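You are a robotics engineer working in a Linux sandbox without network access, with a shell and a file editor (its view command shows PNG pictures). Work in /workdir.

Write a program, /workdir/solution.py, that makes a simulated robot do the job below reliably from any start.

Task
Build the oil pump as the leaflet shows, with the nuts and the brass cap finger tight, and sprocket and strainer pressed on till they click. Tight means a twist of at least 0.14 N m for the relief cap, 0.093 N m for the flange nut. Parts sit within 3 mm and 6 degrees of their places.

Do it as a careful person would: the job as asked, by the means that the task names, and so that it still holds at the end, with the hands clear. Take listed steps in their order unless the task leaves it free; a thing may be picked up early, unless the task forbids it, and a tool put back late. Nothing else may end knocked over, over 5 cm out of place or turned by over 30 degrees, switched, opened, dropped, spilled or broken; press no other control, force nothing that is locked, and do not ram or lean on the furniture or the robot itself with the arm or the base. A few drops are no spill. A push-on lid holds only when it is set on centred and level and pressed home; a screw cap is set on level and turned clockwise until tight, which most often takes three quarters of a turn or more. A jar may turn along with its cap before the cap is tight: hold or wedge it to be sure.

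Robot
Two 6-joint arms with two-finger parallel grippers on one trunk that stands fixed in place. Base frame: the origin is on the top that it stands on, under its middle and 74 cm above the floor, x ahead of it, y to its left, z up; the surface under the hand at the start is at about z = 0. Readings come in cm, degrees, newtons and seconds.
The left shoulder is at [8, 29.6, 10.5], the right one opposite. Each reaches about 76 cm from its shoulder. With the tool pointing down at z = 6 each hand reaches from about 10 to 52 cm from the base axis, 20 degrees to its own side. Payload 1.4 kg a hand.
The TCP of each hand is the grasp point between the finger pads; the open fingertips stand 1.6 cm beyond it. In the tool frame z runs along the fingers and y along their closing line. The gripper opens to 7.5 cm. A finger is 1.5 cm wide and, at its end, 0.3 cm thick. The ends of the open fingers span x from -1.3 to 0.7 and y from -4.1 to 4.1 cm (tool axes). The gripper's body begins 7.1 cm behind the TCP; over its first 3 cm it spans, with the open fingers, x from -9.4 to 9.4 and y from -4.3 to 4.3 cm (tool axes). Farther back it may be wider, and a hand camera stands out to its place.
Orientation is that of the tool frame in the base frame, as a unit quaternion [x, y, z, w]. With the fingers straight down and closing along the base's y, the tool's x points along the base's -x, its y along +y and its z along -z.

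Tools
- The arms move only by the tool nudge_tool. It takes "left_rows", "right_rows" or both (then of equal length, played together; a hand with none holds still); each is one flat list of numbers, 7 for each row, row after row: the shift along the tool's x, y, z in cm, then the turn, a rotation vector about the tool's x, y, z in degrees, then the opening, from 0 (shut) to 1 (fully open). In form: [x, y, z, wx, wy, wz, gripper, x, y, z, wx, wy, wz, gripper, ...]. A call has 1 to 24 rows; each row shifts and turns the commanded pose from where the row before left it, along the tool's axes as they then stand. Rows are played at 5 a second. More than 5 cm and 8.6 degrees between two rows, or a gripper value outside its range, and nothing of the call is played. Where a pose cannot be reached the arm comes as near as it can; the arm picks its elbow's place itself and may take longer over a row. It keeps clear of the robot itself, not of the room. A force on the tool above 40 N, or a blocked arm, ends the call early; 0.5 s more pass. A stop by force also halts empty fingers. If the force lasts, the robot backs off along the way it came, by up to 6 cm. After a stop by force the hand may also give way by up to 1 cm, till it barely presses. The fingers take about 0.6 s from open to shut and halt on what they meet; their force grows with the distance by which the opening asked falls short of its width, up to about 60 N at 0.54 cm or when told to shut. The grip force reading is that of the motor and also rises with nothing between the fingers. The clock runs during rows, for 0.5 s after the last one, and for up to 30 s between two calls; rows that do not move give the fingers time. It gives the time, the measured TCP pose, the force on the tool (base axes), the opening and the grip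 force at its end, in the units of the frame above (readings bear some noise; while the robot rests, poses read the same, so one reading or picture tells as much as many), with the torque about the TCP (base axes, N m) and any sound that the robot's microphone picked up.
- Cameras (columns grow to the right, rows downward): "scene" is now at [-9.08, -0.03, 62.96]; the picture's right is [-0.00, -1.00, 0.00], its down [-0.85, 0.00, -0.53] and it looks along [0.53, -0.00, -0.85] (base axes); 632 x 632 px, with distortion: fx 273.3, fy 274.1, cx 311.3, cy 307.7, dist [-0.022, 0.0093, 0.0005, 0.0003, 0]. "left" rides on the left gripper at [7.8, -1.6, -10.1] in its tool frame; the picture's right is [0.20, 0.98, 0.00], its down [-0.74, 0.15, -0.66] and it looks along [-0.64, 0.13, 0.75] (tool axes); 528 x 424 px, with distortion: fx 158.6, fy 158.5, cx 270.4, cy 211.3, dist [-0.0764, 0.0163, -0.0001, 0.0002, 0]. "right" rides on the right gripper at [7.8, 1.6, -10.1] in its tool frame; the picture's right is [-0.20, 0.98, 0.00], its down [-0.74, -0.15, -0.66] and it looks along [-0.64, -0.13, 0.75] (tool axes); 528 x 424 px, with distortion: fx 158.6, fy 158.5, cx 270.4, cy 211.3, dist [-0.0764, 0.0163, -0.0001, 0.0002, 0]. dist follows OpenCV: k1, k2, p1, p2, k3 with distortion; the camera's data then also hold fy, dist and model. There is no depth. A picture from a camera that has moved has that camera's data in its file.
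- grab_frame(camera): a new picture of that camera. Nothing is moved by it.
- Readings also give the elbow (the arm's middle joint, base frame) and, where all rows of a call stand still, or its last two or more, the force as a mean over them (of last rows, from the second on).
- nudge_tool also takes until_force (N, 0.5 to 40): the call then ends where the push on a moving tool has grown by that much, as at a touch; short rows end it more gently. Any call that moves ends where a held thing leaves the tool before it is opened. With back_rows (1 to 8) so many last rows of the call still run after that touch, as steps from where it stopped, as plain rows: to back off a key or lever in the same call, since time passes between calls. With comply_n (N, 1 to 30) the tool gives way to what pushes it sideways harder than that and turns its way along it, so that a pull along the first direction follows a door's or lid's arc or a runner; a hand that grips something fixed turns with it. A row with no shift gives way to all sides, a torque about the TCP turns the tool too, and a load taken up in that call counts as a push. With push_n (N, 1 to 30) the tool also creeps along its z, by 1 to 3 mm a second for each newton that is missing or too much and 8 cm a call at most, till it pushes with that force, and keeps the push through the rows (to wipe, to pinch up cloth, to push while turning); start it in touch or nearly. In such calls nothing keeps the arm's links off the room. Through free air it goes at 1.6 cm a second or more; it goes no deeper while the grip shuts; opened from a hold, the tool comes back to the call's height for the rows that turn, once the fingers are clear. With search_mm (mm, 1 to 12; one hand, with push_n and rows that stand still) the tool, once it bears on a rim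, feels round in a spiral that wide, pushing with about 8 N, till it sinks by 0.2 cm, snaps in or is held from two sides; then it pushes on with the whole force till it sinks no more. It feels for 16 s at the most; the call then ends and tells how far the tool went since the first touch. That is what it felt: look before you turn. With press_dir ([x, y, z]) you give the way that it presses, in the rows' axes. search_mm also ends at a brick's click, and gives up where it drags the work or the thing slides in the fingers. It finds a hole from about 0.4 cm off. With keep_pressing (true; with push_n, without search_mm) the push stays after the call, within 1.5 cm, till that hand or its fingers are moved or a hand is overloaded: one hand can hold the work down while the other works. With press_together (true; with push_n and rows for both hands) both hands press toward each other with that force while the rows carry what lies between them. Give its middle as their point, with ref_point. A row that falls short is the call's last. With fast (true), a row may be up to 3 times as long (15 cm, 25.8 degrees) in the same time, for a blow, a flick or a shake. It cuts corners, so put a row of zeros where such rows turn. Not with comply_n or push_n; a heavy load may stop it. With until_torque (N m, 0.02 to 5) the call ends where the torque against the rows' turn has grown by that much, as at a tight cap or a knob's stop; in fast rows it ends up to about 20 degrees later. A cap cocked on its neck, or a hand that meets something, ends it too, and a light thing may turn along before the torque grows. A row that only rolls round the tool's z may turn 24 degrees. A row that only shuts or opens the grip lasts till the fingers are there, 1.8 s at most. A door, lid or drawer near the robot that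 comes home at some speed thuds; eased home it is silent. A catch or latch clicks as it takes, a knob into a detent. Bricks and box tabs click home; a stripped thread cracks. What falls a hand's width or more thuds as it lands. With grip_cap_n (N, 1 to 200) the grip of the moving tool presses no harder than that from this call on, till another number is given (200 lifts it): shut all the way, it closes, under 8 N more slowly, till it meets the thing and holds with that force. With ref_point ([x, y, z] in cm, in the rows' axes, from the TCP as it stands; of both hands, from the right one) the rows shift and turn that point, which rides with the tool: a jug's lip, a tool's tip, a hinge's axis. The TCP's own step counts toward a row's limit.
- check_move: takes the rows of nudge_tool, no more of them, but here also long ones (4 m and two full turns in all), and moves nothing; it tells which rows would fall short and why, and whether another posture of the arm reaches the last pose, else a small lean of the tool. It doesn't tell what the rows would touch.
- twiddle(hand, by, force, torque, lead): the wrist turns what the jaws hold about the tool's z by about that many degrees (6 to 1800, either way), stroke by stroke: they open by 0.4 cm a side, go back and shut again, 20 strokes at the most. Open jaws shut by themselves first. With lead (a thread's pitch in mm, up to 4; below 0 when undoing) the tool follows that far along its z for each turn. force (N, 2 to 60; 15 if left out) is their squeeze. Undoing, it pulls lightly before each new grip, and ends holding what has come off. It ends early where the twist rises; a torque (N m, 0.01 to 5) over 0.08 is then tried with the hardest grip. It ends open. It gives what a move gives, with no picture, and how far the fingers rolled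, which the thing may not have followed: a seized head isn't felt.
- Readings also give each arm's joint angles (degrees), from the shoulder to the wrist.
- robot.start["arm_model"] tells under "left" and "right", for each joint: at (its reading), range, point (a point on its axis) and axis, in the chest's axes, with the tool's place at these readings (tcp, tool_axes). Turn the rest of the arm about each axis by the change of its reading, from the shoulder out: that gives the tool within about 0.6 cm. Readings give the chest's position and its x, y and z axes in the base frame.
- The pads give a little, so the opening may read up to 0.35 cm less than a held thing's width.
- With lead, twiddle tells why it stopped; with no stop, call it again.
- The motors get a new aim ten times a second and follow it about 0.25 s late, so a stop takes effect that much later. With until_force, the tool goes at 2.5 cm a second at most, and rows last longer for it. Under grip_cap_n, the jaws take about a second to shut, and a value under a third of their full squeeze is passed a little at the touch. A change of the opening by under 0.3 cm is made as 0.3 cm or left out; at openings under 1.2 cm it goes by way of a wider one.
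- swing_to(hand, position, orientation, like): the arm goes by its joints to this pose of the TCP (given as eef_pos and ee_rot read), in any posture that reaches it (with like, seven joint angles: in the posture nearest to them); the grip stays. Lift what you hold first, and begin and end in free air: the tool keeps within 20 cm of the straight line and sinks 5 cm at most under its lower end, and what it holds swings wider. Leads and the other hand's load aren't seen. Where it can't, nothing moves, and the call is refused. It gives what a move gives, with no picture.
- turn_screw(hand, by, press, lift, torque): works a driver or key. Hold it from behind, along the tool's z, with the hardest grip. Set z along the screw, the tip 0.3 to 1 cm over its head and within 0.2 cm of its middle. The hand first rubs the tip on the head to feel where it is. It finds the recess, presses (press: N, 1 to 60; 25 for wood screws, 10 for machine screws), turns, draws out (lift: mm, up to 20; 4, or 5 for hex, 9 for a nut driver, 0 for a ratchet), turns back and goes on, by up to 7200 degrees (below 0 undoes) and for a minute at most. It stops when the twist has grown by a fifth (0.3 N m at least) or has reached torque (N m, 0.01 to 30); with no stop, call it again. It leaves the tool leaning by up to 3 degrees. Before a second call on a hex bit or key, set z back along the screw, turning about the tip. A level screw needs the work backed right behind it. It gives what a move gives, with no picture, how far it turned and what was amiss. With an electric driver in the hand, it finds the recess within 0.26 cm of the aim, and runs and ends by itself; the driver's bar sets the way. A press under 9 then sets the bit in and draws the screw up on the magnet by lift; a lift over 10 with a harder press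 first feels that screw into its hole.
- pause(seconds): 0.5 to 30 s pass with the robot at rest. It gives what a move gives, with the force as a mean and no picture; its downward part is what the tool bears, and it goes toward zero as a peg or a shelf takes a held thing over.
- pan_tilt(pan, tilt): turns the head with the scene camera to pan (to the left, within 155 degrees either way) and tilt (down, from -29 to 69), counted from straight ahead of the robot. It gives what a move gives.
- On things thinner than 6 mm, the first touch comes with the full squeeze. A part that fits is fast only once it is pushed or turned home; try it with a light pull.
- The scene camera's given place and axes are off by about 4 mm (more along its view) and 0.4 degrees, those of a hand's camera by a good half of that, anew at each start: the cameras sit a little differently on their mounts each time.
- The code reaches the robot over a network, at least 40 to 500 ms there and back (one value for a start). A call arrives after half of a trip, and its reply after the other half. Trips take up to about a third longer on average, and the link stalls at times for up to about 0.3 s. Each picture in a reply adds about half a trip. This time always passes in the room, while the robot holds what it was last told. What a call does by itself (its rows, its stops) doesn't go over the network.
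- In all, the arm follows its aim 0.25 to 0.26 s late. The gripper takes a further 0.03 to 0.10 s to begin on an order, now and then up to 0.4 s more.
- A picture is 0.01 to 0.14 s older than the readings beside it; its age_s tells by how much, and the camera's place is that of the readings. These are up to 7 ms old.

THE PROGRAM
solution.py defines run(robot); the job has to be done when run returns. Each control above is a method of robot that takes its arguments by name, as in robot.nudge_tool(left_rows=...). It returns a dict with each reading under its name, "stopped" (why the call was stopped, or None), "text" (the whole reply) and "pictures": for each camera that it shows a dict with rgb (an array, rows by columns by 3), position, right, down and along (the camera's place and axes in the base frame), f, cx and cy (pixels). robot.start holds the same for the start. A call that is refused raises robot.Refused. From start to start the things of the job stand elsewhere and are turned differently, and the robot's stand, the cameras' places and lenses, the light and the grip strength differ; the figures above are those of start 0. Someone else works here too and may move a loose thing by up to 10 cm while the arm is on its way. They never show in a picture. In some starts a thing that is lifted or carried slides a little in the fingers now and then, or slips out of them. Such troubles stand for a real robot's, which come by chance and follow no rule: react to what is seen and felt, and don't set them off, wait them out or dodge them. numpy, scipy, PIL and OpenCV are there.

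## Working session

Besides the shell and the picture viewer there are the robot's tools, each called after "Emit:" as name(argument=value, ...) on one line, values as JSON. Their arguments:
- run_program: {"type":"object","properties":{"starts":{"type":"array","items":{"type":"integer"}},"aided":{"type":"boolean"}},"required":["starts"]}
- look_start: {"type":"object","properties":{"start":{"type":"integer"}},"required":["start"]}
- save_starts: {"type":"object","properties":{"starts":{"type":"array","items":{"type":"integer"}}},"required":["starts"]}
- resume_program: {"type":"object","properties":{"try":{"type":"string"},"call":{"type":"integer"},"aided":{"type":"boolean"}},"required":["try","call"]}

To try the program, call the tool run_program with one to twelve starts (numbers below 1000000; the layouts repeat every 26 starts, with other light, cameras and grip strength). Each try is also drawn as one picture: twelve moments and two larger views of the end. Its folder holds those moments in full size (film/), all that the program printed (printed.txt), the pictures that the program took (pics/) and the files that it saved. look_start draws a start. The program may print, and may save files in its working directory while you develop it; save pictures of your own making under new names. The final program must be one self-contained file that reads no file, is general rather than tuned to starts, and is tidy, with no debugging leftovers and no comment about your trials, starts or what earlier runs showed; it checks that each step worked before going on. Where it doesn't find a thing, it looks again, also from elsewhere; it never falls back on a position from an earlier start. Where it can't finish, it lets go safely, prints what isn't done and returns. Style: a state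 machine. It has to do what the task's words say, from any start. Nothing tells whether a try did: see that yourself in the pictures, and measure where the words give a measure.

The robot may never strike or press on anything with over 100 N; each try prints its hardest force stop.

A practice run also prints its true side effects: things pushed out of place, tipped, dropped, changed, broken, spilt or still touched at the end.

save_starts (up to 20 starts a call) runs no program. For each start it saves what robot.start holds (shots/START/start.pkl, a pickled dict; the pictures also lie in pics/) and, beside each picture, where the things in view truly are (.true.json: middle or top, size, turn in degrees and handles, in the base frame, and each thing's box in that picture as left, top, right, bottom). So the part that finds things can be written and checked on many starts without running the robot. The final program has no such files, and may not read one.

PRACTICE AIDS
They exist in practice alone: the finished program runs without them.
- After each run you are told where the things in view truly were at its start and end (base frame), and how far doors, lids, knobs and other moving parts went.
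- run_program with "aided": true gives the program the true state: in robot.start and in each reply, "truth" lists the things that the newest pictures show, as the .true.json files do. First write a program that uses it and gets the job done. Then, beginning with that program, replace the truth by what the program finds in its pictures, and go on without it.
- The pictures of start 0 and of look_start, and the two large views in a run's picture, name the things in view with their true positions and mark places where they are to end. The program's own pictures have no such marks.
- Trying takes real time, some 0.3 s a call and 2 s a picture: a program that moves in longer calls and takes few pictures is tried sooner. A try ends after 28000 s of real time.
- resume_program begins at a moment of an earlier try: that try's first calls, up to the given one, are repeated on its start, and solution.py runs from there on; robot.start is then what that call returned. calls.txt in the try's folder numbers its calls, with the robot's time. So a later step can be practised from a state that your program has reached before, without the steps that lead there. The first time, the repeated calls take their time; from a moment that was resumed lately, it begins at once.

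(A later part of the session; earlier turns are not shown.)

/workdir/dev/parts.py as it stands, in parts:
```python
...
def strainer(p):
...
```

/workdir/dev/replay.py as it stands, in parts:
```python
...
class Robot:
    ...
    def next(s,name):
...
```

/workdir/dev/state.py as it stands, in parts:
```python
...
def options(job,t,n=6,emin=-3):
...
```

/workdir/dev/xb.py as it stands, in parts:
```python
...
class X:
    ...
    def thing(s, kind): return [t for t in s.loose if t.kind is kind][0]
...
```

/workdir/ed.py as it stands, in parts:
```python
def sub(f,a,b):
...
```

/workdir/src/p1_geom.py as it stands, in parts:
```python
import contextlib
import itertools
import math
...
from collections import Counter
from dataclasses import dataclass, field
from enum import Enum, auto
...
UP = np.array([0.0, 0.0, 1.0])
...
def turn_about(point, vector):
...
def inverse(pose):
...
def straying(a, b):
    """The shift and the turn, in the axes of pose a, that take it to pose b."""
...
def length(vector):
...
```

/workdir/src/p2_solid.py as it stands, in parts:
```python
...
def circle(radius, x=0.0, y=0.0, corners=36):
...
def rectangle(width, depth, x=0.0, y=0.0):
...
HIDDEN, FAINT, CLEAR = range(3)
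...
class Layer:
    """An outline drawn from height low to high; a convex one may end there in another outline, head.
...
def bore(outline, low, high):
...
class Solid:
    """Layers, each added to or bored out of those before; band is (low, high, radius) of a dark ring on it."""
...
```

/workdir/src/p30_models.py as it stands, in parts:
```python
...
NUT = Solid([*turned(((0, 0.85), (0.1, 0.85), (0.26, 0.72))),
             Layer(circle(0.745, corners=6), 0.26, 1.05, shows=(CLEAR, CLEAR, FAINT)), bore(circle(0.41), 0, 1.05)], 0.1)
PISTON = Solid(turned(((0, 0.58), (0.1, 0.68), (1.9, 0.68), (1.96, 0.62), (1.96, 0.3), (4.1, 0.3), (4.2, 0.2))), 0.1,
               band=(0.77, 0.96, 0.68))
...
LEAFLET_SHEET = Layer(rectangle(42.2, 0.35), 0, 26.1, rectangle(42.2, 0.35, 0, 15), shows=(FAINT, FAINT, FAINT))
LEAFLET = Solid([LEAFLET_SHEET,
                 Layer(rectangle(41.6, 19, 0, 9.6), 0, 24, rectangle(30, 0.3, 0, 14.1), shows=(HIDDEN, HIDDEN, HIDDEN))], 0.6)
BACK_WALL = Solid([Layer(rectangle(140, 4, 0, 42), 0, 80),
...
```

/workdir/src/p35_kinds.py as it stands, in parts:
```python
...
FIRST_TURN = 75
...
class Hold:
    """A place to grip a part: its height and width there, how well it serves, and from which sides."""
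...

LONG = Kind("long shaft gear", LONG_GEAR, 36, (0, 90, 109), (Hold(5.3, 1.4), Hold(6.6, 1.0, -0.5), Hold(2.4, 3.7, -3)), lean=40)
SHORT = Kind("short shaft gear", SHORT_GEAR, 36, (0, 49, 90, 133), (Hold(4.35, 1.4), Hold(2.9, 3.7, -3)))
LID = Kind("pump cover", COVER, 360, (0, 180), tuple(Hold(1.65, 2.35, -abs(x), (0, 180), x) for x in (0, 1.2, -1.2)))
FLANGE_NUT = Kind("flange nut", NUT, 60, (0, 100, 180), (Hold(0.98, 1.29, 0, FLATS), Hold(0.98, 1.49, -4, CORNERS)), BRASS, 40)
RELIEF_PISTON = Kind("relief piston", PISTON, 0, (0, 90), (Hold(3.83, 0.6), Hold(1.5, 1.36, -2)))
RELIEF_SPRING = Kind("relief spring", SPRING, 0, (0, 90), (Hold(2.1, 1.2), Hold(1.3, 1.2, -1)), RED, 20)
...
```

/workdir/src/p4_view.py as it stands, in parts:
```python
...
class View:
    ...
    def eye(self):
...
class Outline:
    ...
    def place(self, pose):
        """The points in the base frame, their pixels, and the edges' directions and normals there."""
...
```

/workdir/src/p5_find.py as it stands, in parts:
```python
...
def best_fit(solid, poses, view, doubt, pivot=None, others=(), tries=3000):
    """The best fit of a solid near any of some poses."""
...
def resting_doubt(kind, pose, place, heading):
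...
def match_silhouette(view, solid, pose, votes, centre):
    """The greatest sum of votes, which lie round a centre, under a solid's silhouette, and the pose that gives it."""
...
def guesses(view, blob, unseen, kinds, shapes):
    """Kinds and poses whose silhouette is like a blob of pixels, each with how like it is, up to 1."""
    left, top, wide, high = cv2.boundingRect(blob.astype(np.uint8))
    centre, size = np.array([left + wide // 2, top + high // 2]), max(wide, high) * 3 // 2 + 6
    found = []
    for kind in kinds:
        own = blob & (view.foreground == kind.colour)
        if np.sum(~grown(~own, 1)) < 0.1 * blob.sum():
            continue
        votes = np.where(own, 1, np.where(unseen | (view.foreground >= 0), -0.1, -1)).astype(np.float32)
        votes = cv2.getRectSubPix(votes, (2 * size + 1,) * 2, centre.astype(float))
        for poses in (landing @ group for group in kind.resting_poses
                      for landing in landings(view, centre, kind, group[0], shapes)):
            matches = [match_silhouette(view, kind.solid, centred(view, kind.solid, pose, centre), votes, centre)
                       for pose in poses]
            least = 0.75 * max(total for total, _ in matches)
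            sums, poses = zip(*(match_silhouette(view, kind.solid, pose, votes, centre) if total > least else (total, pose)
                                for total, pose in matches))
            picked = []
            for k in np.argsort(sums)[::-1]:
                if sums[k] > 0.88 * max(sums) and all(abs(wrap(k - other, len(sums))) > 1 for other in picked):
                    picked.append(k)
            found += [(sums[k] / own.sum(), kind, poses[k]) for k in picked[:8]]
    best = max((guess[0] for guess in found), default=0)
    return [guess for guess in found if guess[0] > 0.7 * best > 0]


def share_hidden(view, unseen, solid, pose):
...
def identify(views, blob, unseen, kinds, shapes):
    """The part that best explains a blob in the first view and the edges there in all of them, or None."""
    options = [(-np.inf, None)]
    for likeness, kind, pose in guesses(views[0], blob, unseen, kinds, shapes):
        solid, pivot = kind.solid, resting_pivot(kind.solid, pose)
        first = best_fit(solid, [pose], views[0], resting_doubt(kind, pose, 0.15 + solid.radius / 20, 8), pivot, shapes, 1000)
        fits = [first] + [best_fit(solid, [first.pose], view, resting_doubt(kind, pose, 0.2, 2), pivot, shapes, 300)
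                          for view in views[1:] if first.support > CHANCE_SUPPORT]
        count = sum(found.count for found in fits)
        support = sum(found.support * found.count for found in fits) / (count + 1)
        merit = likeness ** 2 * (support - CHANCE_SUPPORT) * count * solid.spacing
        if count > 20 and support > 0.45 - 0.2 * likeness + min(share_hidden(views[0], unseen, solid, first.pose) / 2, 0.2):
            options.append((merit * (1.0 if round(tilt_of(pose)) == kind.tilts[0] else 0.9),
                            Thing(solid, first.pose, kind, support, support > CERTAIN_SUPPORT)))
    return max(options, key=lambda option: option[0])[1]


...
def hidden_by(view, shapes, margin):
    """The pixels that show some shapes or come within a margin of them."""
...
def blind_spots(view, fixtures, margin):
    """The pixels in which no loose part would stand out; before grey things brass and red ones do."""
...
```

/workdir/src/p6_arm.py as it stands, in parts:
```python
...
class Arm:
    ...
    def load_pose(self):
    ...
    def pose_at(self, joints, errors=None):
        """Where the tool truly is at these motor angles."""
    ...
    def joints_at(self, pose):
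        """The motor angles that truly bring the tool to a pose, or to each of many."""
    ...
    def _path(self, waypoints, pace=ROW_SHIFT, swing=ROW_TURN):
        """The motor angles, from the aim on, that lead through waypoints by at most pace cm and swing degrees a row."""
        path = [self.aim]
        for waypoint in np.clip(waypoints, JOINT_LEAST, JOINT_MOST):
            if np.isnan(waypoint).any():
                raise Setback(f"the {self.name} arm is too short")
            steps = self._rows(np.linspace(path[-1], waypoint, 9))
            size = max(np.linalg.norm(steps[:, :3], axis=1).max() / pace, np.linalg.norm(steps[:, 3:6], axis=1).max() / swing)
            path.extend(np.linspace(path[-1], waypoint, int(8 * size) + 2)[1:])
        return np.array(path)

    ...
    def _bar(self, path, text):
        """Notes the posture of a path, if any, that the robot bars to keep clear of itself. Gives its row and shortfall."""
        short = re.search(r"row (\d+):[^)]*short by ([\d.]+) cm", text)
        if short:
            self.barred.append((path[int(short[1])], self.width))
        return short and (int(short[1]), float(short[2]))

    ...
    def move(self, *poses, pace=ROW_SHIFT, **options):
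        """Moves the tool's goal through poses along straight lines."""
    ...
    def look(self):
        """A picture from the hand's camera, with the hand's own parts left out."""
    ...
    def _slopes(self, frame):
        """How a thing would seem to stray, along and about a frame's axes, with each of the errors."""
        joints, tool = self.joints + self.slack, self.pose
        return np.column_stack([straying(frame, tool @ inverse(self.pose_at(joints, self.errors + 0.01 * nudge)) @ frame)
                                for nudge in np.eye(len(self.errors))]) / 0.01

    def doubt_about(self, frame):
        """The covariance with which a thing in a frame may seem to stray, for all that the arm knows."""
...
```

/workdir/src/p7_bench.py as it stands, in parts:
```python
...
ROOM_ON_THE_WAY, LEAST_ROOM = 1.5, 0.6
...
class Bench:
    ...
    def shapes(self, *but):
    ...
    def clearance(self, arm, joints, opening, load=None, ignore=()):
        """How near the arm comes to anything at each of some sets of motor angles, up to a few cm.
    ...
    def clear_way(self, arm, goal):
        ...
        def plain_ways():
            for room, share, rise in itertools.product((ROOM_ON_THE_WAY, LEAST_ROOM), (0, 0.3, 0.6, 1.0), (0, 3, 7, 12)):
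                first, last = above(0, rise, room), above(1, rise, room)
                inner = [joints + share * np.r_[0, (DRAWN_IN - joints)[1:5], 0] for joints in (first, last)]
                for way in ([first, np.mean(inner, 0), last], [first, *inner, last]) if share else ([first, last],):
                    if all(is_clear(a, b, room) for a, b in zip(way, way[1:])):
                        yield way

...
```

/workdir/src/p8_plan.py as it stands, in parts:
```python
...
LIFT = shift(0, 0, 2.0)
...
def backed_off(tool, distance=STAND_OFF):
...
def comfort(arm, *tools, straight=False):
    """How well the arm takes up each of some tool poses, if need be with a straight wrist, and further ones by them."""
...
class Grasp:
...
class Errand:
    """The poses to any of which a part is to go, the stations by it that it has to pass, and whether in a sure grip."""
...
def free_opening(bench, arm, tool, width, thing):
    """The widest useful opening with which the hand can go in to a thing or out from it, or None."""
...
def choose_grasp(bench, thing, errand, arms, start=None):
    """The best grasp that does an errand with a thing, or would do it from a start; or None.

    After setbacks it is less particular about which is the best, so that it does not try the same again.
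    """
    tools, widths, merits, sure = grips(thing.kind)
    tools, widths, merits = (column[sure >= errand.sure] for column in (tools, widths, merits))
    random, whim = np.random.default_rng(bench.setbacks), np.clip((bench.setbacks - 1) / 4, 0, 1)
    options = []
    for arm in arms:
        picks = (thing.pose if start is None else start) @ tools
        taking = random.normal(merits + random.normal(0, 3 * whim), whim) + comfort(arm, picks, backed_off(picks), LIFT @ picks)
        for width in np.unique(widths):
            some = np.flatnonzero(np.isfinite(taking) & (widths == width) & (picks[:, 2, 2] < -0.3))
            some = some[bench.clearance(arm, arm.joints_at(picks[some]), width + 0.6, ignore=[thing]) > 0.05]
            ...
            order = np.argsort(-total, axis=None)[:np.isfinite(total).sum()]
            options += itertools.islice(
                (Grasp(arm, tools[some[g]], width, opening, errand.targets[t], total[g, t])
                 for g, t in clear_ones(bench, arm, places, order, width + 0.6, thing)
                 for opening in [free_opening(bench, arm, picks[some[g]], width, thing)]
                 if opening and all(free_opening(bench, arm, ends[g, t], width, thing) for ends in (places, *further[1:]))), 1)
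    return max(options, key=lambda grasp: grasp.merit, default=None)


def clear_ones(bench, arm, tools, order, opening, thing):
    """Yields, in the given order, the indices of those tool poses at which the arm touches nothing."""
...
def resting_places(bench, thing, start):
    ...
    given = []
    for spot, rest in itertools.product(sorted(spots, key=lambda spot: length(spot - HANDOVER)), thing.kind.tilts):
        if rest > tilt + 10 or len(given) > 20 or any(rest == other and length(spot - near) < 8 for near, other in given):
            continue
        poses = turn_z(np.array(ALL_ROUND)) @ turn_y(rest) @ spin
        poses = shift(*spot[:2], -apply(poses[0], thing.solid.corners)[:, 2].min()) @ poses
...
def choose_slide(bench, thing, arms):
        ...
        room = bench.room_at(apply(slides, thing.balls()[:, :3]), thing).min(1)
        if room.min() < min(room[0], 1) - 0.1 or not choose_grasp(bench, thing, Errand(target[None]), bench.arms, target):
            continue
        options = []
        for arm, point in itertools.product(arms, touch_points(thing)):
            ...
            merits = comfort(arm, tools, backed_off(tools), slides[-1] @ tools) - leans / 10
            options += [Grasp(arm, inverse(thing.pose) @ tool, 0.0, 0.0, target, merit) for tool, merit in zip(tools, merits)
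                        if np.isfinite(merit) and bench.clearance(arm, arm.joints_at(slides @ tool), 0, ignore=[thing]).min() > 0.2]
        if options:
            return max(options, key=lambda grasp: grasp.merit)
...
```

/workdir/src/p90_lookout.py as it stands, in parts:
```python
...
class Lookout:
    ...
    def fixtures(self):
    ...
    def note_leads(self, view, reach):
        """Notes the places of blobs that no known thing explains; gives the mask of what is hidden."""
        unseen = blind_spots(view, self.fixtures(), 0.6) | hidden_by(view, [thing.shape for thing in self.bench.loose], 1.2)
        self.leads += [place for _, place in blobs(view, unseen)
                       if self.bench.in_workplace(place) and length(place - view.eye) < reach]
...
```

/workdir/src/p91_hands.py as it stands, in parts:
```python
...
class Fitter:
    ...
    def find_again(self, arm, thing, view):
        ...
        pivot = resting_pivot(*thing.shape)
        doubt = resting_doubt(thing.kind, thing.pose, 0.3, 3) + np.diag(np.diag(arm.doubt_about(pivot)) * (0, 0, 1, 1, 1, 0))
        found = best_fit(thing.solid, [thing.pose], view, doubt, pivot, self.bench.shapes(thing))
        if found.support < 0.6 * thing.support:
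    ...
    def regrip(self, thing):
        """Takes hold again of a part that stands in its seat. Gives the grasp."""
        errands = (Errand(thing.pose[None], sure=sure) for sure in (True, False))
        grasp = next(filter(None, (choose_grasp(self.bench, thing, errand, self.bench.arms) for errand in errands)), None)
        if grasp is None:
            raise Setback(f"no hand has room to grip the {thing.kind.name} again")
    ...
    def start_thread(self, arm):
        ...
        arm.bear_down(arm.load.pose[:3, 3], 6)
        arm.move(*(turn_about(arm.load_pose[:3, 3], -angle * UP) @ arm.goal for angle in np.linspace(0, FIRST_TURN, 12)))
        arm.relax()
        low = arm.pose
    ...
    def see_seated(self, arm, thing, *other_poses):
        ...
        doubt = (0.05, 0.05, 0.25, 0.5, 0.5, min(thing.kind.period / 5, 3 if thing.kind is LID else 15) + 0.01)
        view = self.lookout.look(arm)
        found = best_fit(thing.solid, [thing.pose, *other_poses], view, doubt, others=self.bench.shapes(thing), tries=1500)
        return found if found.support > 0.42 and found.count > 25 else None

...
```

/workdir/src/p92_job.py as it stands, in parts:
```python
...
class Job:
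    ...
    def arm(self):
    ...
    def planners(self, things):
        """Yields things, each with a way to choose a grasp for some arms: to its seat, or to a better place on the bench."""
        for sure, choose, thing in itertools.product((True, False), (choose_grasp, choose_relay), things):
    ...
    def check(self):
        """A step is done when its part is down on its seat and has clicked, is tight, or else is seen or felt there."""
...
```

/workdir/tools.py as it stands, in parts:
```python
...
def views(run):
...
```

```bash
cd /workdir && python3 - <<'E'
from ed import sub
sub('src/p30_models.py',"shows=(CLEAR, CLEAR, FAINT)), bore(circle(0.41), 0, 1.05)], 0.1)","shows=(CLEAR, CLEAR, FAINT)),\n             bore(circle(0.41), 0, 1.05)], 0.1)")
sub('src/p30_models.py',"""LEAFLET = Solid([LEAFLET_SHEET,
                 Layer(rectangle(41.6, 19, 0, 9.6), 0, 24, rectangle(30, 0.3, 0, 14.1), shows=(HIDDEN, HIDDEN, HIDDEN))], 0.6)""",
"""LEAFLET_STAND = Layer(rectangle(41.6, 19, 0, 9.6), 0, 24, rectangle(30, 0.3, 0, 14.1), shows=(HIDDEN, HIDDEN, HIDDEN))
LEAFLET = Solid([LEAFLET_SHEET, LEAFLET_STAND], 0.6)""")
sub('src/p35_kinds.py',"""LONG_GEAR, 36, (0, 90, 109), (Hold(5.3""","""LONG_GEAR, 36, (0, 90, 109),
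            (Hold(5.3""")
sub('src/p35_kinds.py',"""NUT, 60, (0, 100, 180), (Hold(0.98""","""NUT, 60, (0, 100, 180),
                  (Hold(0.98""")
sub('src/p5_find.py',"""            sums, poses = zip(*(match_silhouette(view, kind.solid, pose, votes, centre) if total > least else (total, pose)
                                for total, pose in matches))""","""            sums, poses = zip(*(match_silhouette(view, kind.solid, pose, votes, centre) if total > least
                                else (total, pose) for total, pose in matches))""")
sub('src/p5_find.py',"""        first = best_fit(solid, [pose], views[0], resting_doubt(kind, pose, 0.15 + solid.radius / 20, 8), pivot, shapes, 1000)
""","""        doubt = resting_doubt(kind, pose, 0.15 + solid.radius / 20, 8)
        first = best_fit(solid, [pose], views[0], doubt, pivot, shapes, 1000)
""")
sub('src/p5_find.py',"""        if count > 20 and support > 0.45 - 0.2 * likeness + min(share_hidden(views[0], unseen, solid, first.pose) / 2, 0.2):
""","""        needed = 0.45 - 0.2 * likeness
        if count > 20 and support > needed + min(share_hidden(views[0], unseen, solid, first.pose) / 2, 0.2):
""")
sub('src/p6_arm.py',"""            size = max(np.linalg.norm(steps[:, :3], axis=1).max() / pace, np.linalg.norm(steps[:, 3:6], axis=1).max() / swing)
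""","""            size = np.linalg.norm([steps[:, :3] / pace, steps[:, 3:6] / swing], axis=-1).max()
""")
sub('src/p6_arm.py','''"""Notes the posture of a path, if any, that the robot bars to keep clear of itself. Gives its row and shortfall."""''','''"""Notes any posture of a path that the robot bars to keep clear of itself. Gives its row and shortfall."""''')
sub('src/p6_arm.py',"""        return np.column_stack([straying(frame, tool @ inverse(self.pose_at(joints, self.errors + 0.01 * nudge)) @ frame)
                                for nudge in np.eye(len(self.errors))]) / 0.01
""","""        nudged = [self.pose_at(joints, self.errors + 0.01 * nudge) for nudge in np.eye(len(self.errors))]
        return np.column_stack([straying(frame, tool @ inverse(pose) @ frame) for pose in nudged]) / 0.01
""")
sub('src/p7_bench.py',"""            for room, share, rise in itertools.product((ROOM_ON_THE_WAY, LEAST_ROOM), (0, 0.3, 0.6, 1.0), (0, 3, 7, 12)):""","""            for room, share, rise in itertools.product((ROOM_ON_THE_WAY, LEAST_ROOM), (0, 0.3, 0.6, 1), (0, 3, 7, 12)):""")
sub('src/p8_plan.py',"""        taking = random.normal(merits + random.normal(0, 3 * whim), whim) + comfort(arm, picks, backed_off(picks), LIFT @ picks)
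""","""        taking = random.normal(merits + random.normal(0, 3 * whim), whim)
        taking += comfort(arm, picks, backed_off(picks), LIFT @ picks)
""")
sub('src/p8_plan.py',"""            options += itertools.islice(
                (Grasp(arm, tools[some[g]], width, opening, errand.targets[t], total[g, t])
                 for g, t in clear_ones(bench, arm, places, order, width + 0.6, thing)
                 for opening in [free_opening(bench, arm, picks[some[g]], width, thing)]
                 if opening and all(free_opening(bench, arm, ends[g, t], width, thing) for ends in (places, *further[1:]))), 1)
""","""            for g, t in clear_ones(bench, arm, places, order, width + 0.6, thing):
                opening = free_opening(bench, arm, picks[some[g]], width, thing)
                if opening and all(free_opening(bench, arm, end[g, t], width, thing) for end in (places, *further[1:])):
                    options.append(Grasp(arm, tools[some[g]], width, opening, errand.targets[t], total[g, t]))
                    break
""")
sub('src/p8_plan.py',"""        if rest > tilt + 10 or len(given) > 20 or any(rest == other and length(spot - near) < 8 for near, other in given):
            continue
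""","""        is_like_another = any(rest == other and length(spot - near) < 8 for near, other in given)
        if rest > tilt + 10 or len(given) > 20 or is_like_another:
            continue
""")
sub('src/p8_plan.py',"""        if room.min() < min(room[0], 1) - 0.1 or not choose_grasp(bench, thing, Errand(target[None]), bench.arms, target):
            continue
""","""        is_free = room.min() >= min(room[0], 1) - 0.1
        if not (is_free and choose_grasp(bench, thing, Errand(target[None]), bench.arms, target)):
            continue
""")
sub('src/p8_plan.py',"""            options += [Grasp(arm, inverse(thing.pose) @ tool, 0.0, 0.0, target, merit) for tool, merit in zip(tools, merits)
                        if np.isfinite(merit) and bench.clearance(arm, arm.joints_at(slides @ tool), 0, ignore=[thing]).min() > 0.2]
""","""            for tool, merit in zip(tools[np.isfinite(merits)], merits[np.isfinite(merits)]):
                if bench.clearance(arm, arm.joints_at(slides @ tool), 0, ignore=[thing]).min() > 0.2:
                    options.append(Grasp(arm, inverse(thing.pose) @ tool, 0.0, 0.0, target, merit))
""")
sub('src/p90_lookout.py',"""        unseen = blind_spots(view, self.fixtures(), 0.6) | hidden_by(view, [thing.shape for thing in self.bench.loose], 1.2)
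""","""        known = [thing.shape for thing in self.bench.loose]
        unseen = blind_spots(view, self.fixtures(), 0.6) | hidden_by(view, known, 1.2)
""")
sub('src/p91_hands.py',"""        doubt = resting_doubt(thing.kind, thing.pose, 0.3, 3) + np.diag(np.diag(arm.doubt_about(pivot)) * (0, 0, 1, 1, 1, 0))
""","""        out_of_level = np.diag(arm.doubt_about(pivot)) * (0, 0, 1, 1, 1, 0)
        doubt = resting_doubt(thing.kind, thing.pose, 0.3, 3) + np.diag(out_of_level)
""")
sub('src/p91_hands.py',"""        errands = (Errand(thing.pose[None], sure=sure) for sure in (True, False))
        grasp = next(filter(None, (choose_grasp(self.bench, thing, errand, self.bench.arms) for errand in errands)), None)
""","""        grasp = (choose_grasp(self.bench, thing, Errand(thing.pose[None], sure=True), self.bench.arms)
                 or choose_grasp(self.bench, thing, Errand(thing.pose[None]), self.bench.arms))
""")
sub('src/p91_hands.py',"""        arm.move(*(turn_about(arm.load_pose[:3, 3], -angle * UP) @ arm.goal for angle in np.linspace(0, FIRST_TURN, 12)))
""","""        foot = arm.load_pose[:3, 3]
        arm.move(*(turn_about(foot, -angle * UP) @ arm.goal for angle in np.linspace(0, FIRST_TURN, 12)))
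""")
sub('src/p91_hands.py',"""        view = self.lookout.look(arm)
        found = best_fit(thing.solid, [thing.pose, *other_poses], view, doubt, others=self.bench.shapes(thing), tries=1500)
""","""        view, others = self.lookout.look(arm), self.bench.shapes(thing)
        found = best_fit(thing.solid, [thing.pose, *other_poses], view, doubt, others=others, tries=1500)
""")
sub('src/p92_job.py','''"""Yields things, each with a way to choose a grasp for some arms: to its seat, or to a better place on the bench."""''','''"""Yields things, each with a way to choose a grasp for some arms: to its seat, or to a better place."""''')
sub('src/p1_geom.py',"from dataclasses import dataclass, field","from dataclasses import dataclass")
sub('src/p1_geom.py',"import contextlib\n",'''"""Builds the oil pump in the leaflet's order: both gears, the cover, three nuts, the relief valve's piston,
spring and cap, the sprocket and the strainer.

The parts are found, and their poses measured, by fitting models of their shapes to the edges in the cameras'
pictures. The same fits of the pump body tell each arm how far its hand lies off its readings. A state machine
(Job, at the end) takes each part through the same states: search, inspect, take, set in, press or screw, check.
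A step that does not work out is a setback, after which the part is looked for anew.
"""

import contextlib
''')
E
awk 'length>120 {print FILENAME":"FNR": "length}' src/p*.py; ./mk.sh dev/trace.py
```

```text
2619 lines
```

Emit:
run_program(starts=[108,109,111,112,113,114,115,116,118,119,120,143], aided=true)

```text
start 108: the program ran to its end; ended at 1056 s after 1005 calls; force stops 0; side effects: none; picture: runs/032_start108/film.png
truly, at the start (base frame, cm): long shaft gear middle [49.5, 51.1, 3.7], turned 104.0 degrees; short shaft gear middle [19.5, 37.4, 2.4], turned 118.0 degrees; pump cover middle [32.2, 61.7, 1.1], turned -41.0 degrees; relief piston middle [32.4, 1.5, 2.1], turned 100.0 degrees; relief spring middle [29.0, 9.2, 1.3], turned 85.0 degrees; flange nut middle [22.5, 29.4, 0.6], turned -74.0 degrees; flange nut middle [56.7, 24.9, 0.6], turned -127.0 degrees; flange nut middle [50.7, 14.3, 0.6], turned 132.0 degrees; relief cap middle [17.8, 9.5, 1.5], turned 90.0 degrees; drive sprocket middle [41.6, 49.1, 0.8], turned -122.0 degrees; oil strainer middle [53.1, 39.9, 1.6], turned -26.0 degrees; engine oil bottle middle [73.0, -25.0, 10.2], turned -89.0 degrees
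truly, at the end (base frame, cm): long shaft gear middle [39.0, 36.6, 4.9], turned 87.0 degrees; pump cover middle [39.0, 36.1, 5.9], turned -90.0 degrees; flange nut middle [39.0, 40.2, 6.2], turned -82.0 degrees; flange nut middle [35.5, 32.6, 6.2], turned -119.0 degrees; flange nut middle [42.5, 32.6, 6.2], turned 124.0 degrees; relief cap middle [39.0, 27.8, 6.3], turned 135.0 degrees; drive sprocket middle [39.0, 36.6, 7.8], turned -135.0 degrees; oil strainer middle [45.0, 37.4, 7.0], turned -140.0 degrees
The pump is built.

start 109: the program ran to its end; ended at 1340 s after 1244 calls; force stops 0; side effects: none; picture: runs/032_start109/film.png
truly, at the start (base frame, cm): long shaft gear middle [24.0, 29.6, 3.7], turned -173.0 degrees; short shaft gear middle [34.3, 22.9, 2.4], turned -34.0 degrees; pump cover middle [17.2, -3.8, 1.1], turned -3.0 degrees; relief piston middle [38.8, -9.6, 2.1], turned 21.0 degrees; relief spring middle [31.5, -39.0, 1.3], turned 174.0 degrees; flange nut middle [26.3, -12.6, 0.6], turned -72.0 degrees; flange nut middle [20.4, -16.5, 0.6], turned -150.0 degrees; flange nut middle [20.4, -23.5, 0.6], turned 163.0 degrees; relief cap middle [21.9, -29.7, 1.5], turned 11.0 degrees; drive sprocket middle [32.1, 37.6, 0.7], turned 127.0 degrees; oil strainer middle [49.3, 26.2, 1.6], turned -147.0 degrees; leaflet middle [70.1, 6.9, 13.3], turned -87.0 degrees; engine oil bottle middle [73.0, -55.0, 10.2], turned -89.0 degrees
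truly, at the end (base frame, cm): long shaft gear middle [39.0, 6.6, 4.9], turned 129.0 degrees; pump cover middle [38.9, 6.0, 5.9], turned -90.0 degrees; flange nut middle [42.5, 2.6, 6.2], turned -38.0 degrees; flange nut middle [35.5, 2.6, 6.2], turned -117.0 degrees; flange nut middle [39.0, 10.2, 6.2], turned -160.0 degrees; relief cap middle [39.0, -2.2, 6.3], turned 105.0 degrees; drive sprocket middle [39.0, 6.6, 7.8], turned 79.0 degrees; oil strainer middle [45.0, 7.4, 7.0], turned -95.0 degrees
The pump is built.

start 111: the program ran to its end; ended at 1269 s after 1106 calls; force stops 0; side effects: none; picture: runs/032_start111/film.png
truly, at the start (base frame, cm): long shaft gear middle [20.2, 9.7, 3.7], turned 51.0 degrees; short shaft gear middle [52.6, -11.7, 2.4], turned -82.0 degrees; pump cover middle [51.2, 27.6, 1.1], turned -139.0 degrees; relief piston middle [35.2, -29.4, 2.1], turned 64.0 degrees; relief spring middle [23.5, -34.7, 1.3], turned -104.0 degrees; flange nut middle [16.0, -5.4, 0.6], turned -59.0 degrees; flange nut middle [41.4, -30.3, 0.6], turned -43.0 degrees; flange nut middle [26.4, -17.4, 0.6], turned -87.0 degrees; relief cap middle [42.4, -55.7, 1.5], turned -29.0 degrees; drive sprocket middle [34.0, 10.9, 0.7], turned 101.0 degrees; oil strainer middle [32.1, 23.0, 1.6], turned -12.0 degrees; leaflet middle [67.1, -12.1, 13.3], turned -89.0 degrees; white grease can middle [73.0, 47.0, 9.7], turned -89.0 degrees; white grease can cap middle [73.0, 47.0, 18.7], turned -89.0 degrees
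truly, at the end (base frame, cm): long shaft gear middle [39.0, -13.4, 4.9], turned 21.0 degrees; pump cover middle [39.0, -14.0, 5.9], turned -90.0 degrees; flange nut middle [35.5, -17.4, 6.2], turned -121.0 degrees; flange nut middle [42.5, -17.4, 6.2], turned -57.0 degrees; flange nut middle [39.0, -9.8, 6.2], turned -84.0 degrees; relief cap middle [39.0, -22.2, 6.3], turned 4.0 degrees; drive sprocket middle [39.0, -13.4, 7.8], turned 80.0 degrees; oil strainer middle [45.0, -12.6, 7.0], turned 121.0 degrees
The pump is built.

start 112: the program ran to its end; ended at 1279 s after 1218 calls; force stops 0; side effects: none; picture: runs/032_start112/film.png
truly, at the start (base frame, cm): long shaft gear middle [51.7, 39.9, 3.7], turned 145.0 degrees; short shaft gear middle [52.9, 25.7, 2.4], turned 27.0 degrees; pump cover middle [26.6, 7.8, 1.1], turned -131.0 degrees; relief piston middle [51.1, 6.1, 2.1], turned -69.0 degrees; relief spring middle [21.4, -20.6, 1.3], turned 13.0 degrees; flange nut middle [30.9, -8.8, 0.6], turned 29.0 degrees; flange nut middle [23.2, -9.1, 0.6], turned 111.0 degrees; flange nut middle [38.0, -18.4, 0.6], turned -159.0 degrees; relief cap middle [21.6, -28.3, 1.5], turned -148.0 degrees; drive sprocket middle [31.8, 26.1, 0.7], turned 77.0 degrees; oil strainer middle [41.3, 42.4, 1.6], turned 126.0 degrees; leaflet middle [69.7, -3.0, 13.3], turned -87.0 degrees; engine oil bottle middle [73.0, -55.0, 10.2], turned -89.0 degrees
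truly, at the end (base frame, cm): long shaft gear middle [39.0, 6.6, 4.9], turned 94.0 degrees; pump cover middle [39.0, 6.0, 5.9], turned -90.0 degrees; flange nut middle [42.5, 2.6, 6.2], turned 23.0 degrees; flange nut middle [35.5, 2.6, 6.2], turned 132.0 degrees; flange nut middle [39.0, 10.2, 6.2], turned -160.0 degrees; relief cap middle [39.0, -2.2, 6.3], turned -86.0 degrees; drive sprocket middle [39.0, 6.6, 7.8], turned 34.0 degrees; oil strainer middle [45.0, 7.4, 7.0], turned 176.0 degrees
The pump is built.

start 113: the program ran to its end; ended at 1356 s after 1155 calls; force stops 0; side effects: none; picture: runs/032_start113/film.png
truly, at the start (base frame, cm): long shaft gear middle [27.4, -9.5, 3.7], turned 69.0 degrees; short shaft gear middle [25.7, 4.1, 2.4], turned 139.0 degrees; pump cover middle [51.6, 10.8, 1.1], turned -1.0 degrees; relief piston middle [50.8, -37.9, 2.1], turned -83.0 degrees; relief spring middle [53.8, -22.4, 1.3], turned 45.0 degrees; flange nut middle [38.7, 9.7, 0.6], turned -137.0 degrees; flange nut middle [16.5, -17.0, 0.6], turned -81.0 degrees; flange nut middle [26.6, -2.8, 0.6], turned -14.0 degrees; relief cap middle [34.0, -19.0, 1.5], turned 154.0 degrees; drive sprocket middle [26.5, 29.0, 0.7], turned -145.0 degrees; oil strainer middle [37.3, 22.2, 2.5], turned 172.0 degrees; leaflet middle [68.7, -6.5, 13.3], turned -89.0 degrees; white grease can middle [73.0, 57.0, 9.7], turned -89.0 degrees; white grease can cap middle [73.0, 57.0, 18.7], turned -89.0 degrees
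truly, at the end (base frame, cm): pump cover middle [39.0, -3.9, 5.9], turned -90.0 degrees; flange nut middle [35.5, -7.4, 6.2], turned -164.0 degrees; flange nut middle [39.0, 0.2, 6.2], turned -38.0 degrees; flange nut middle [42.5, -7.4, 6.2], turned -55.0 degrees; relief cap middle [39.0, -12.2, 6.3], turned -150.0 degrees; drive sprocket middle [39.0, -3.4, 7.8], turned 155.0 degrees; oil strainer middle [45.0, -2.6, 7.0], turned -135.0 degrees
The pump is built.

start 114: the program ran to its end; ended at 1611 s after 1513 calls; force stops 0; side effects: none; picture: runs/032_start114/film.png
truly, at the start (base frame, cm): long shaft gear middle [30.6, 0.8, 3.7], turned 60.0 degrees; short shaft gear middle [35.8, 22.2, 1.8], turned 88.0 degrees; pump cover middle [27.1, 12.7, 1.1], turned -179.0 degrees; relief piston middle [48.4, -41.9, 2.1], turned -59.0 degrees; relief spring middle [41.0, -20.8, 1.3], turned 171.0 degrees; flange nut middle [29.6, -21.1, 0.6], turned 173.0 degrees; flange nut middle [50.3, -37.0, 0.6], turned 166.0 degrees; flange nut middle [47.2, -21.8, 0.6], turned 111.0 degrees; relief cap middle [22.3, -22.6, 1.5], turned 29.0 degrees; drive sprocket middle [50.0, 20.8, 0.7], turned 136.0 degrees; oil strainer middle [37.3, 37.0, 1.6], turned 105.0 degrees; leaflet middle [70.0, 1.4, 13.3], turned -86.0 degrees; white grease can middle [73.0, 57.0, 9.7], turned -89.0 degrees; white grease can cap middle [73.0, 57.0, 18.7], turned -89.0 degrees
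truly, at the end (base frame, cm): long shaft gear middle [39.0, -3.4, 4.9], turned 51.0 degrees; pump cover middle [39.0, -4.0, 5.9], turned -90.0 degrees; flange nut middle [42.5, -7.4, 6.2], turned -166.0 degrees; flange nut middle [39.0, 0.2, 6.2], turned -142.0 degrees; flange nut middle [35.5, -7.4, 6.2], turned 137.0 degrees; relief cap middle [39.0, -12.2, 6.3], turned 66.0 degrees; drive sprocket middle [39.0, -3.4, 7.8], turned 90.0 degrees; oil strainer middle [45.0, -2.6, 7.0], turned 105.0 degrees
Setback in TAKE: stopped in row 3 (right hand): the held thing left the tool; the commanded pose is now the measured one
Setback in SET_IN: the relief piston does not go in
The pump is built.

start 115: the program ran to its end; ended at 1346 s after 1018 calls; force stops 0; side effects: none; picture: runs/032_start115/film.png
truly, at the start (base frame, cm): long shaft gear middle [38.3, 41.8, 3.7], turned 145.0 degrees; short shaft gear middle [26.3, 51.1, 2.4], turned -134.0 degrees; pump cover middle [7.6, 52.8, 1.1], turned -110.0 degrees; relief piston middle [20.0, 17.7, 2.1], turned -122.0 degrees; relief spring middle [23.8, 16.6, 1.3], turned -111.0 degrees; flange nut middle [38.7, 34.9, 0.6], turned -51.0 degrees; flange nut middle [7.2, 14.1, 0.6], turned -167.0 degrees; flange nut middle [42.7, 23.0, 0.6], turned -110.0 degrees; relief cap middle [33.5, 24.5, 1.5], turned -145.0 degrees; drive sprocket middle [37.1, 55.4, 0.7], turned 45.0 degrees; oil strainer middle [6.4, 76.4, 1.6], turned 116.0 degrees; engine oil bottle middle [58.0, -20.0, 10.2], turned -89.0 degrees; leaflet middle [53.3, 48.4, 13.3], turned -88.0 degrees
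truly, at the end (base frame, cm): long shaft gear middle [24.0, 41.6, 4.9], turned 168.0 degrees; short shaft gear middle [24.0, 38.4, 3.6], turned -151.0 degrees; pump cover middle [24.0, 41.1, 5.9], turned -90.0 degrees; flange nut middle [24.0, 45.2, 6.2], turned 21.0 degrees; flange nut middle [20.5, 37.6, 6.2], turned -103.0 degrees; flange nut middle [27.5, 37.6, 6.2], turned -58.0 degrees; relief cap middle [24.0, 32.8, 6.3], turned -113.0 degrees; drive sprocket middle [24.0, 41.6, 7.8], turned 40.0 degrees; oil strainer middle [30.0, 42.4, 7.0], turned -71.0 degrees; leaflet middle [53.3, 48.4, 13.3], turned -88.0 degrees; engine oil bottle middle [58.0, -20.0, 10.2], turned -89.0 degrees
Setback in PRESS: a move of the left arm fell short
The pump is built.

start 116: the program ran to its end; ended at 1700 s after 1329 calls; force stops 0; side effects: none; picture: runs/032_start116/film.png
truly, at the start (base frame, cm): long shaft gear middle [22.7, 36.6, 3.7], turned 77.0 degrees; short shaft gear middle [40.7, 18.1, 2.4], turned -125.0 degrees; pump cover middle [21.0, 19.6, 1.1], turned 51.0 degrees; relief piston middle [29.6, -4.9, 2.1], turned -158.0 degrees; relief spring middle [34.0, -37.9, 1.3], turned -53.0 degrees; flange nut middle [51.5, 0.8, 0.6], turned -133.0 degrees; flange nut middle [15.3, 1.6, 0.6], turned -58.0 degrees; flange nut middle [23.6, -14.2, 0.6], turned 127.0 degrees; relief cap middle [44.6, -34.5, 1.5], turned 13.0 degrees; drive sprocket middle [51.7, 25.8, 0.7], turned -80.0 degrees; oil strainer middle [21.4, -1.3, 1.6], turned -111.0 degrees; leaflet middle [68.4, -1.5, 13.3], turned -91.0 degrees; engine oil bottle middle [73.0, -55.0, 10.2], turned -89.0 degrees
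truly, at the end (base frame, cm): long shaft gear middle [39.0, 6.6, 4.9], turned 12.0 degrees; pump cover middle [39.0, 6.0, 5.9], turned -90.0 degrees; flange nut middle [35.5, 2.6, 6.2], turned -148.0 degrees; flange nut middle [39.0, 10.2, 6.2], turned -39.0 degrees; flange nut middle [42.5, 2.6, 6.2], turned 159.0 degrees; relief cap middle [39.0, -2.2, 6.3], turned 21.0 degrees; drive sprocket middle [39.0, 6.6, 7.8], turned -105.0 degrees; oil strainer middle [45.0, 7.4, 7.0], turned 177.0 degrees
The pump is built.

start 118: the program ran to its end; ended at 1306 s after 1125 calls; force stops 0; side effects: none; picture: runs/032_start118/film.png
truly, at the start (base frame, cm): long shaft gear middle [26.2, 78.3, 3.7], turned 175.0 degrees; short shaft gear middle [44.8, 32.8, 2.4], turned 126.0 degrees; pump cover middle [18.3, 50.3, 1.1], turned 134.0 degrees; relief piston middle [43.4, 21.7, 2.1], turned -14.0 degrees; relief spring middle [34.0, 12.7, 1.3], turned -164.0 degrees; flange nut middle [31.8, 3.8, 0.6], turned 57.0 degrees; flange nut middle [54.0, 2.5, 0.6], turned 4.0 degrees; flange nut middle [46.3, -3.3, 0.6], turned 30.0 degrees; relief cap middle [26.2, 18.4, 1.5], turned 18.0 degrees; drive sprocket middle [44.3, 62.8, 0.7], turned -106.0 degrees; oil strainer middle [14.3, 21.4, 1.6], turned 174.0 degrees; leaflet middle [63.4, 30.0, 13.3], turned -83.0 degrees; engine oil bottle middle [68.0, -25.0, 10.2], turned -89.0 degrees
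truly, at the end (base frame, cm): long shaft gear middle [34.0, 36.6, 4.9], turned 126.0 degrees; pump cover middle [34.1, 36.0, 5.9], turned -90.0 degrees; flange nut middle [30.5, 32.6, 6.2], turned 108.0 degrees; flange nut middle [37.5, 32.6, 6.2], turned -9.0 degrees; flange nut middle [34.0, 40.2, 6.2], turned 66.0 degrees; relief cap middle [34.0, 27.8, 6.3], turned 12.0 degrees; drive sprocket middle [34.0, 36.6, 7.8], turned -129.0 degrees; oil strainer middle [40.0, 37.4, 7.0], turned 115.0 degrees; leaflet middle [63.4, 30.0, 13.3], turned -83.0 degrees; engine oil bottle middle [68.0, -25.0, 10.2], turned -89.0 degrees
The pump is built.

start 119: the program ran to its end; ended at 1232 s after 1051 calls; force stops 0; side effects: none; picture: runs/032_start119/film.png
truly, at the start (base frame, cm): long shaft gear middle [20.8, 78.0, 3.7], turned -57.0 degrees; short shaft gear middle [53.3, 53.4, 2.4], turned -136.0 degrees; pump cover middle [23.1, 44.0, 1.1], turned 77.0 degrees; relief piston middle [23.1, 15.7, 2.1], turned -15.0 degrees; relief spring middle [49.7, 15.7, 1.3], turned 106.0 degrees; flange nut middle [51.1, 11.0, 0.6], turned -179.0 degrees; flange nut middle [55.0, 26.8, 0.6], turned 9.0 degrees; flange nut middle [42.7, 19.5, 0.6], turned -46.0 degrees; relief cap middle [29.8, 5.1, 1.5], turned 158.0 degrees; drive sprocket middle [35.8, 50.4, 0.7], turned 76.0 degrees; oil strainer middle [8.9, 55.5, 1.6], turned 179.0 degrees; engine oil bottle middle [73.0, -25.0, 10.2], turned -89.0 degrees
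truly, at the end (base frame, cm): long shaft gear middle [39.0, 36.6, 4.9], turned -117.0 degrees; pump cover middle [39.0, 36.0, 5.9], turned -90.0 degrees; flange nut middle [39.0, 40.2, 6.2], turned -177.0 degrees; flange nut middle [35.5, 32.6, 6.2], turned -13.0 degrees; flange nut middle [42.5, 32.6, 6.2], turned -26.0 degrees; relief cap middle [39.0, 27.8, 6.3], turned 160.0 degrees; drive sprocket middle [39.0, 36.6, 7.8], turned 50.0 degrees; oil strainer middle [45.0, 37.4, 7.0], turned 164.0 degrees
The pump is built.

start 120: the program ran to its end; ended at 1386 s after 1201 calls; force stops 0; side effects: none; picture: runs/032_start120/film.png
truly, at the start (base frame, cm): long shaft gear middle [52.9, 31.4, 3.7], turned -152.0 degrees; short shaft gear middle [20.6, 20.3, 2.4], turned -13.0 degrees; pump cover middle [19.3, -5.3, 1.1], turned -146.0 degrees; relief piston middle [51.3, 0.0, 2.1], turned 177.0 degrees; relief spring middle [43.2, -19.4, 1.3], turned -116.0 degrees; flange nut middle [56.2, -38.9, 0.6], turned -115.0 degrees; flange nut middle [28.5, -20.9, 0.6], turned 90.0 degrees; flange nut middle [29.3, -16.2, 0.6], turned -84.0 degrees; relief cap middle [50.9, -24.4, 1.5], turned 52.0 degrees; drive sprocket middle [35.6, 30.8, 0.7], turned -178.0 degrees; oil strainer middle [55.4, 15.7, 1.6], turned -142.0 degrees; leaflet middle [68.6, -6.4, 13.3], turned -89.0 degrees; white grease can middle [73.0, 57.0, 9.7], turned -89.0 degrees; white grease can cap middle [73.0, 57.0, 18.7], turned -89.0 degrees
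truly, at the end (base frame, cm): long shaft gear middle [39.0, -3.4, 4.9], turned 150.0 degrees; pump cover middle [39.0, -3.9, 5.9], turned -90.0 degrees; flange nut middle [35.5, -7.4, 6.2], turned -65.0 degrees; flange nut middle [42.5, -7.4, 6.2], turned 96.0 degrees; flange nut middle [39.0, 0.2, 6.2], turned -66.0 degrees; relief cap middle [39.0, -12.2, 6.3], turned 90.0 degrees; drive sprocket middle [39.0, -3.4, 7.8], turned 135.0 degrees; oil strainer middle [45.0, -2.6, 7.0], turned -93.0 degrees
Setback in TAKE: the pump cover is no longer where it was seen
The pump is built.

start 143: the program ran to its end; ended at 1912 s after 1267 calls; force stops 0; side effects: none; picture: runs/032_start143/film.png
truly, at the start (base frame, cm): long shaft gear middle [24.5, 80.4, 3.7], turned 78.0 degrees; pump cover middle [10.9, 49.8, 1.1], turned 39.0 degrees; relief piston middle [4.7, 16.4, 2.1], turned 151.0 degrees; relief spring middle [16.2, 13.7, 1.3], turned 177.0 degrees; flange nut middle [17.9, 29.1, 0.6], turned 14.0 degrees; flange nut middle [26.2, 14.2, 0.6], turned 108.0 degrees; flange nut middle [24.9, 6.0, 0.6], turned 101.0 degrees; relief cap middle [20.1, 0.5, 1.5], turned -42.0 degrees; drive sprocket middle [21.9, 69.6, 0.7], turned -104.0 degrees; oil strainer middle [9.2, 64.2, 1.6], turned 35.0 degrees; leaflet middle [49.8, 50.4, 13.3], turned -77.0 degrees; engine oil bottle middle [63.0, -20.0, 10.2], turned -89.0 degrees
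truly, at the end (base frame, cm): long shaft gear middle [29.0, 41.6, 4.9], turned 35.0 degrees; pump cover middle [29.0, 41.0, 5.9], turned -90.0 degrees; flange nut middle [25.5, 37.6, 6.2], turned 75.0 degrees; flange nut middle [32.5, 37.6, 6.2], turned 122.0 degrees; relief cap middle [29.0, 32.8, 6.3], turned -22.0 degrees; drive sprocket middle [29.0, 41.6, 7.8], turned -141.0 degrees; oil strainer middle [35.0, 42.4, 7.0], turned -92.0 degrees; leaflet middle [49.8, 50.4, 13.3], turned -77.0 degrees; engine oil bottle middle [63.0, -20.0, 10.2], turned -89.0 degrees
Setback in TAKE: the short shaft gear is no longer where it was seen
Setback in INSPECT: there is no short shaft gear to be gripped where it was seen
Setback in INSPECT: there is no flange nut to be gripped where it was seen
Setback in INSPECT: there is no flange nut to be gripped where it was seen
Setback in INSPECT: there is no flange nut to be gripped where it was seen
The pump is built.
```

```bash
cd /workdir; python3 dev/ends.py '032*'; N=14 W=170 ./bad 032
```

```text
032_start108 The pump is built. []
032_start109 The pump is built. []
032_start111 The pump is built. []
032_start112 The pump is built. []
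032_start113 The pump is built. []
032_start114 The pump is built. []
032_start115 The pump is built. []
032_start116 The pump is built. []
032_start118 The pump is built. []
032_start119 The pump is built. []
032_start120 The pump is built. []
032_start143 The pump is built. [('short shaft gear', ([29.0, 38.4, 3.8], 180))]
-- 032_start108
-- 032_start109
-- 032_start111
-- 032_start112
-- 032_start113
-- 032_start114
279 !!  stopped in row 3 (right hand): the held thing left the tool; the commanded pose is now the measured one [take:2020,_mv:2600,move:1321,follow:1274,_play:1292]
1101 !!  the piston does not go in [set_in:2191]
-- 032_start115
993 SHORT left row 2 (row 2: the arm would meet the robots body; short by .5 cm and 1 degrees) [-24.7,-35.6,0,144.1,24.6,94.4,.7]
993 !! SETBACK FellShort a move of the left arm fell short [push:2114,bear_down:1338,follow:1274,_play:1298]
997 == REGRIP strainer
-- 032_start116
-- 032_start118
-- 032_start119
-- 032_start120
307 !!  the cover is no longer where it was seen [take:2014,find_again:1988]
-- 032_start143
236 !!  the short  is no longer where it was seen [take:2014,find_again:1988]
247 !!  there is no short  to be gripped where it was seen []
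720 !!  there is no nut to be gripped where it was seen []
725 BARRED right [74,42,96,-14,85,85] 0 l short: row 19 (row 19: the arm would meet the other arm; short by .4 cm and 0 degrees; another posture of
735 !!  there is no nut to be gripped where it was seen []
746 !!  there is no nut to be gripped where it was seen []
```

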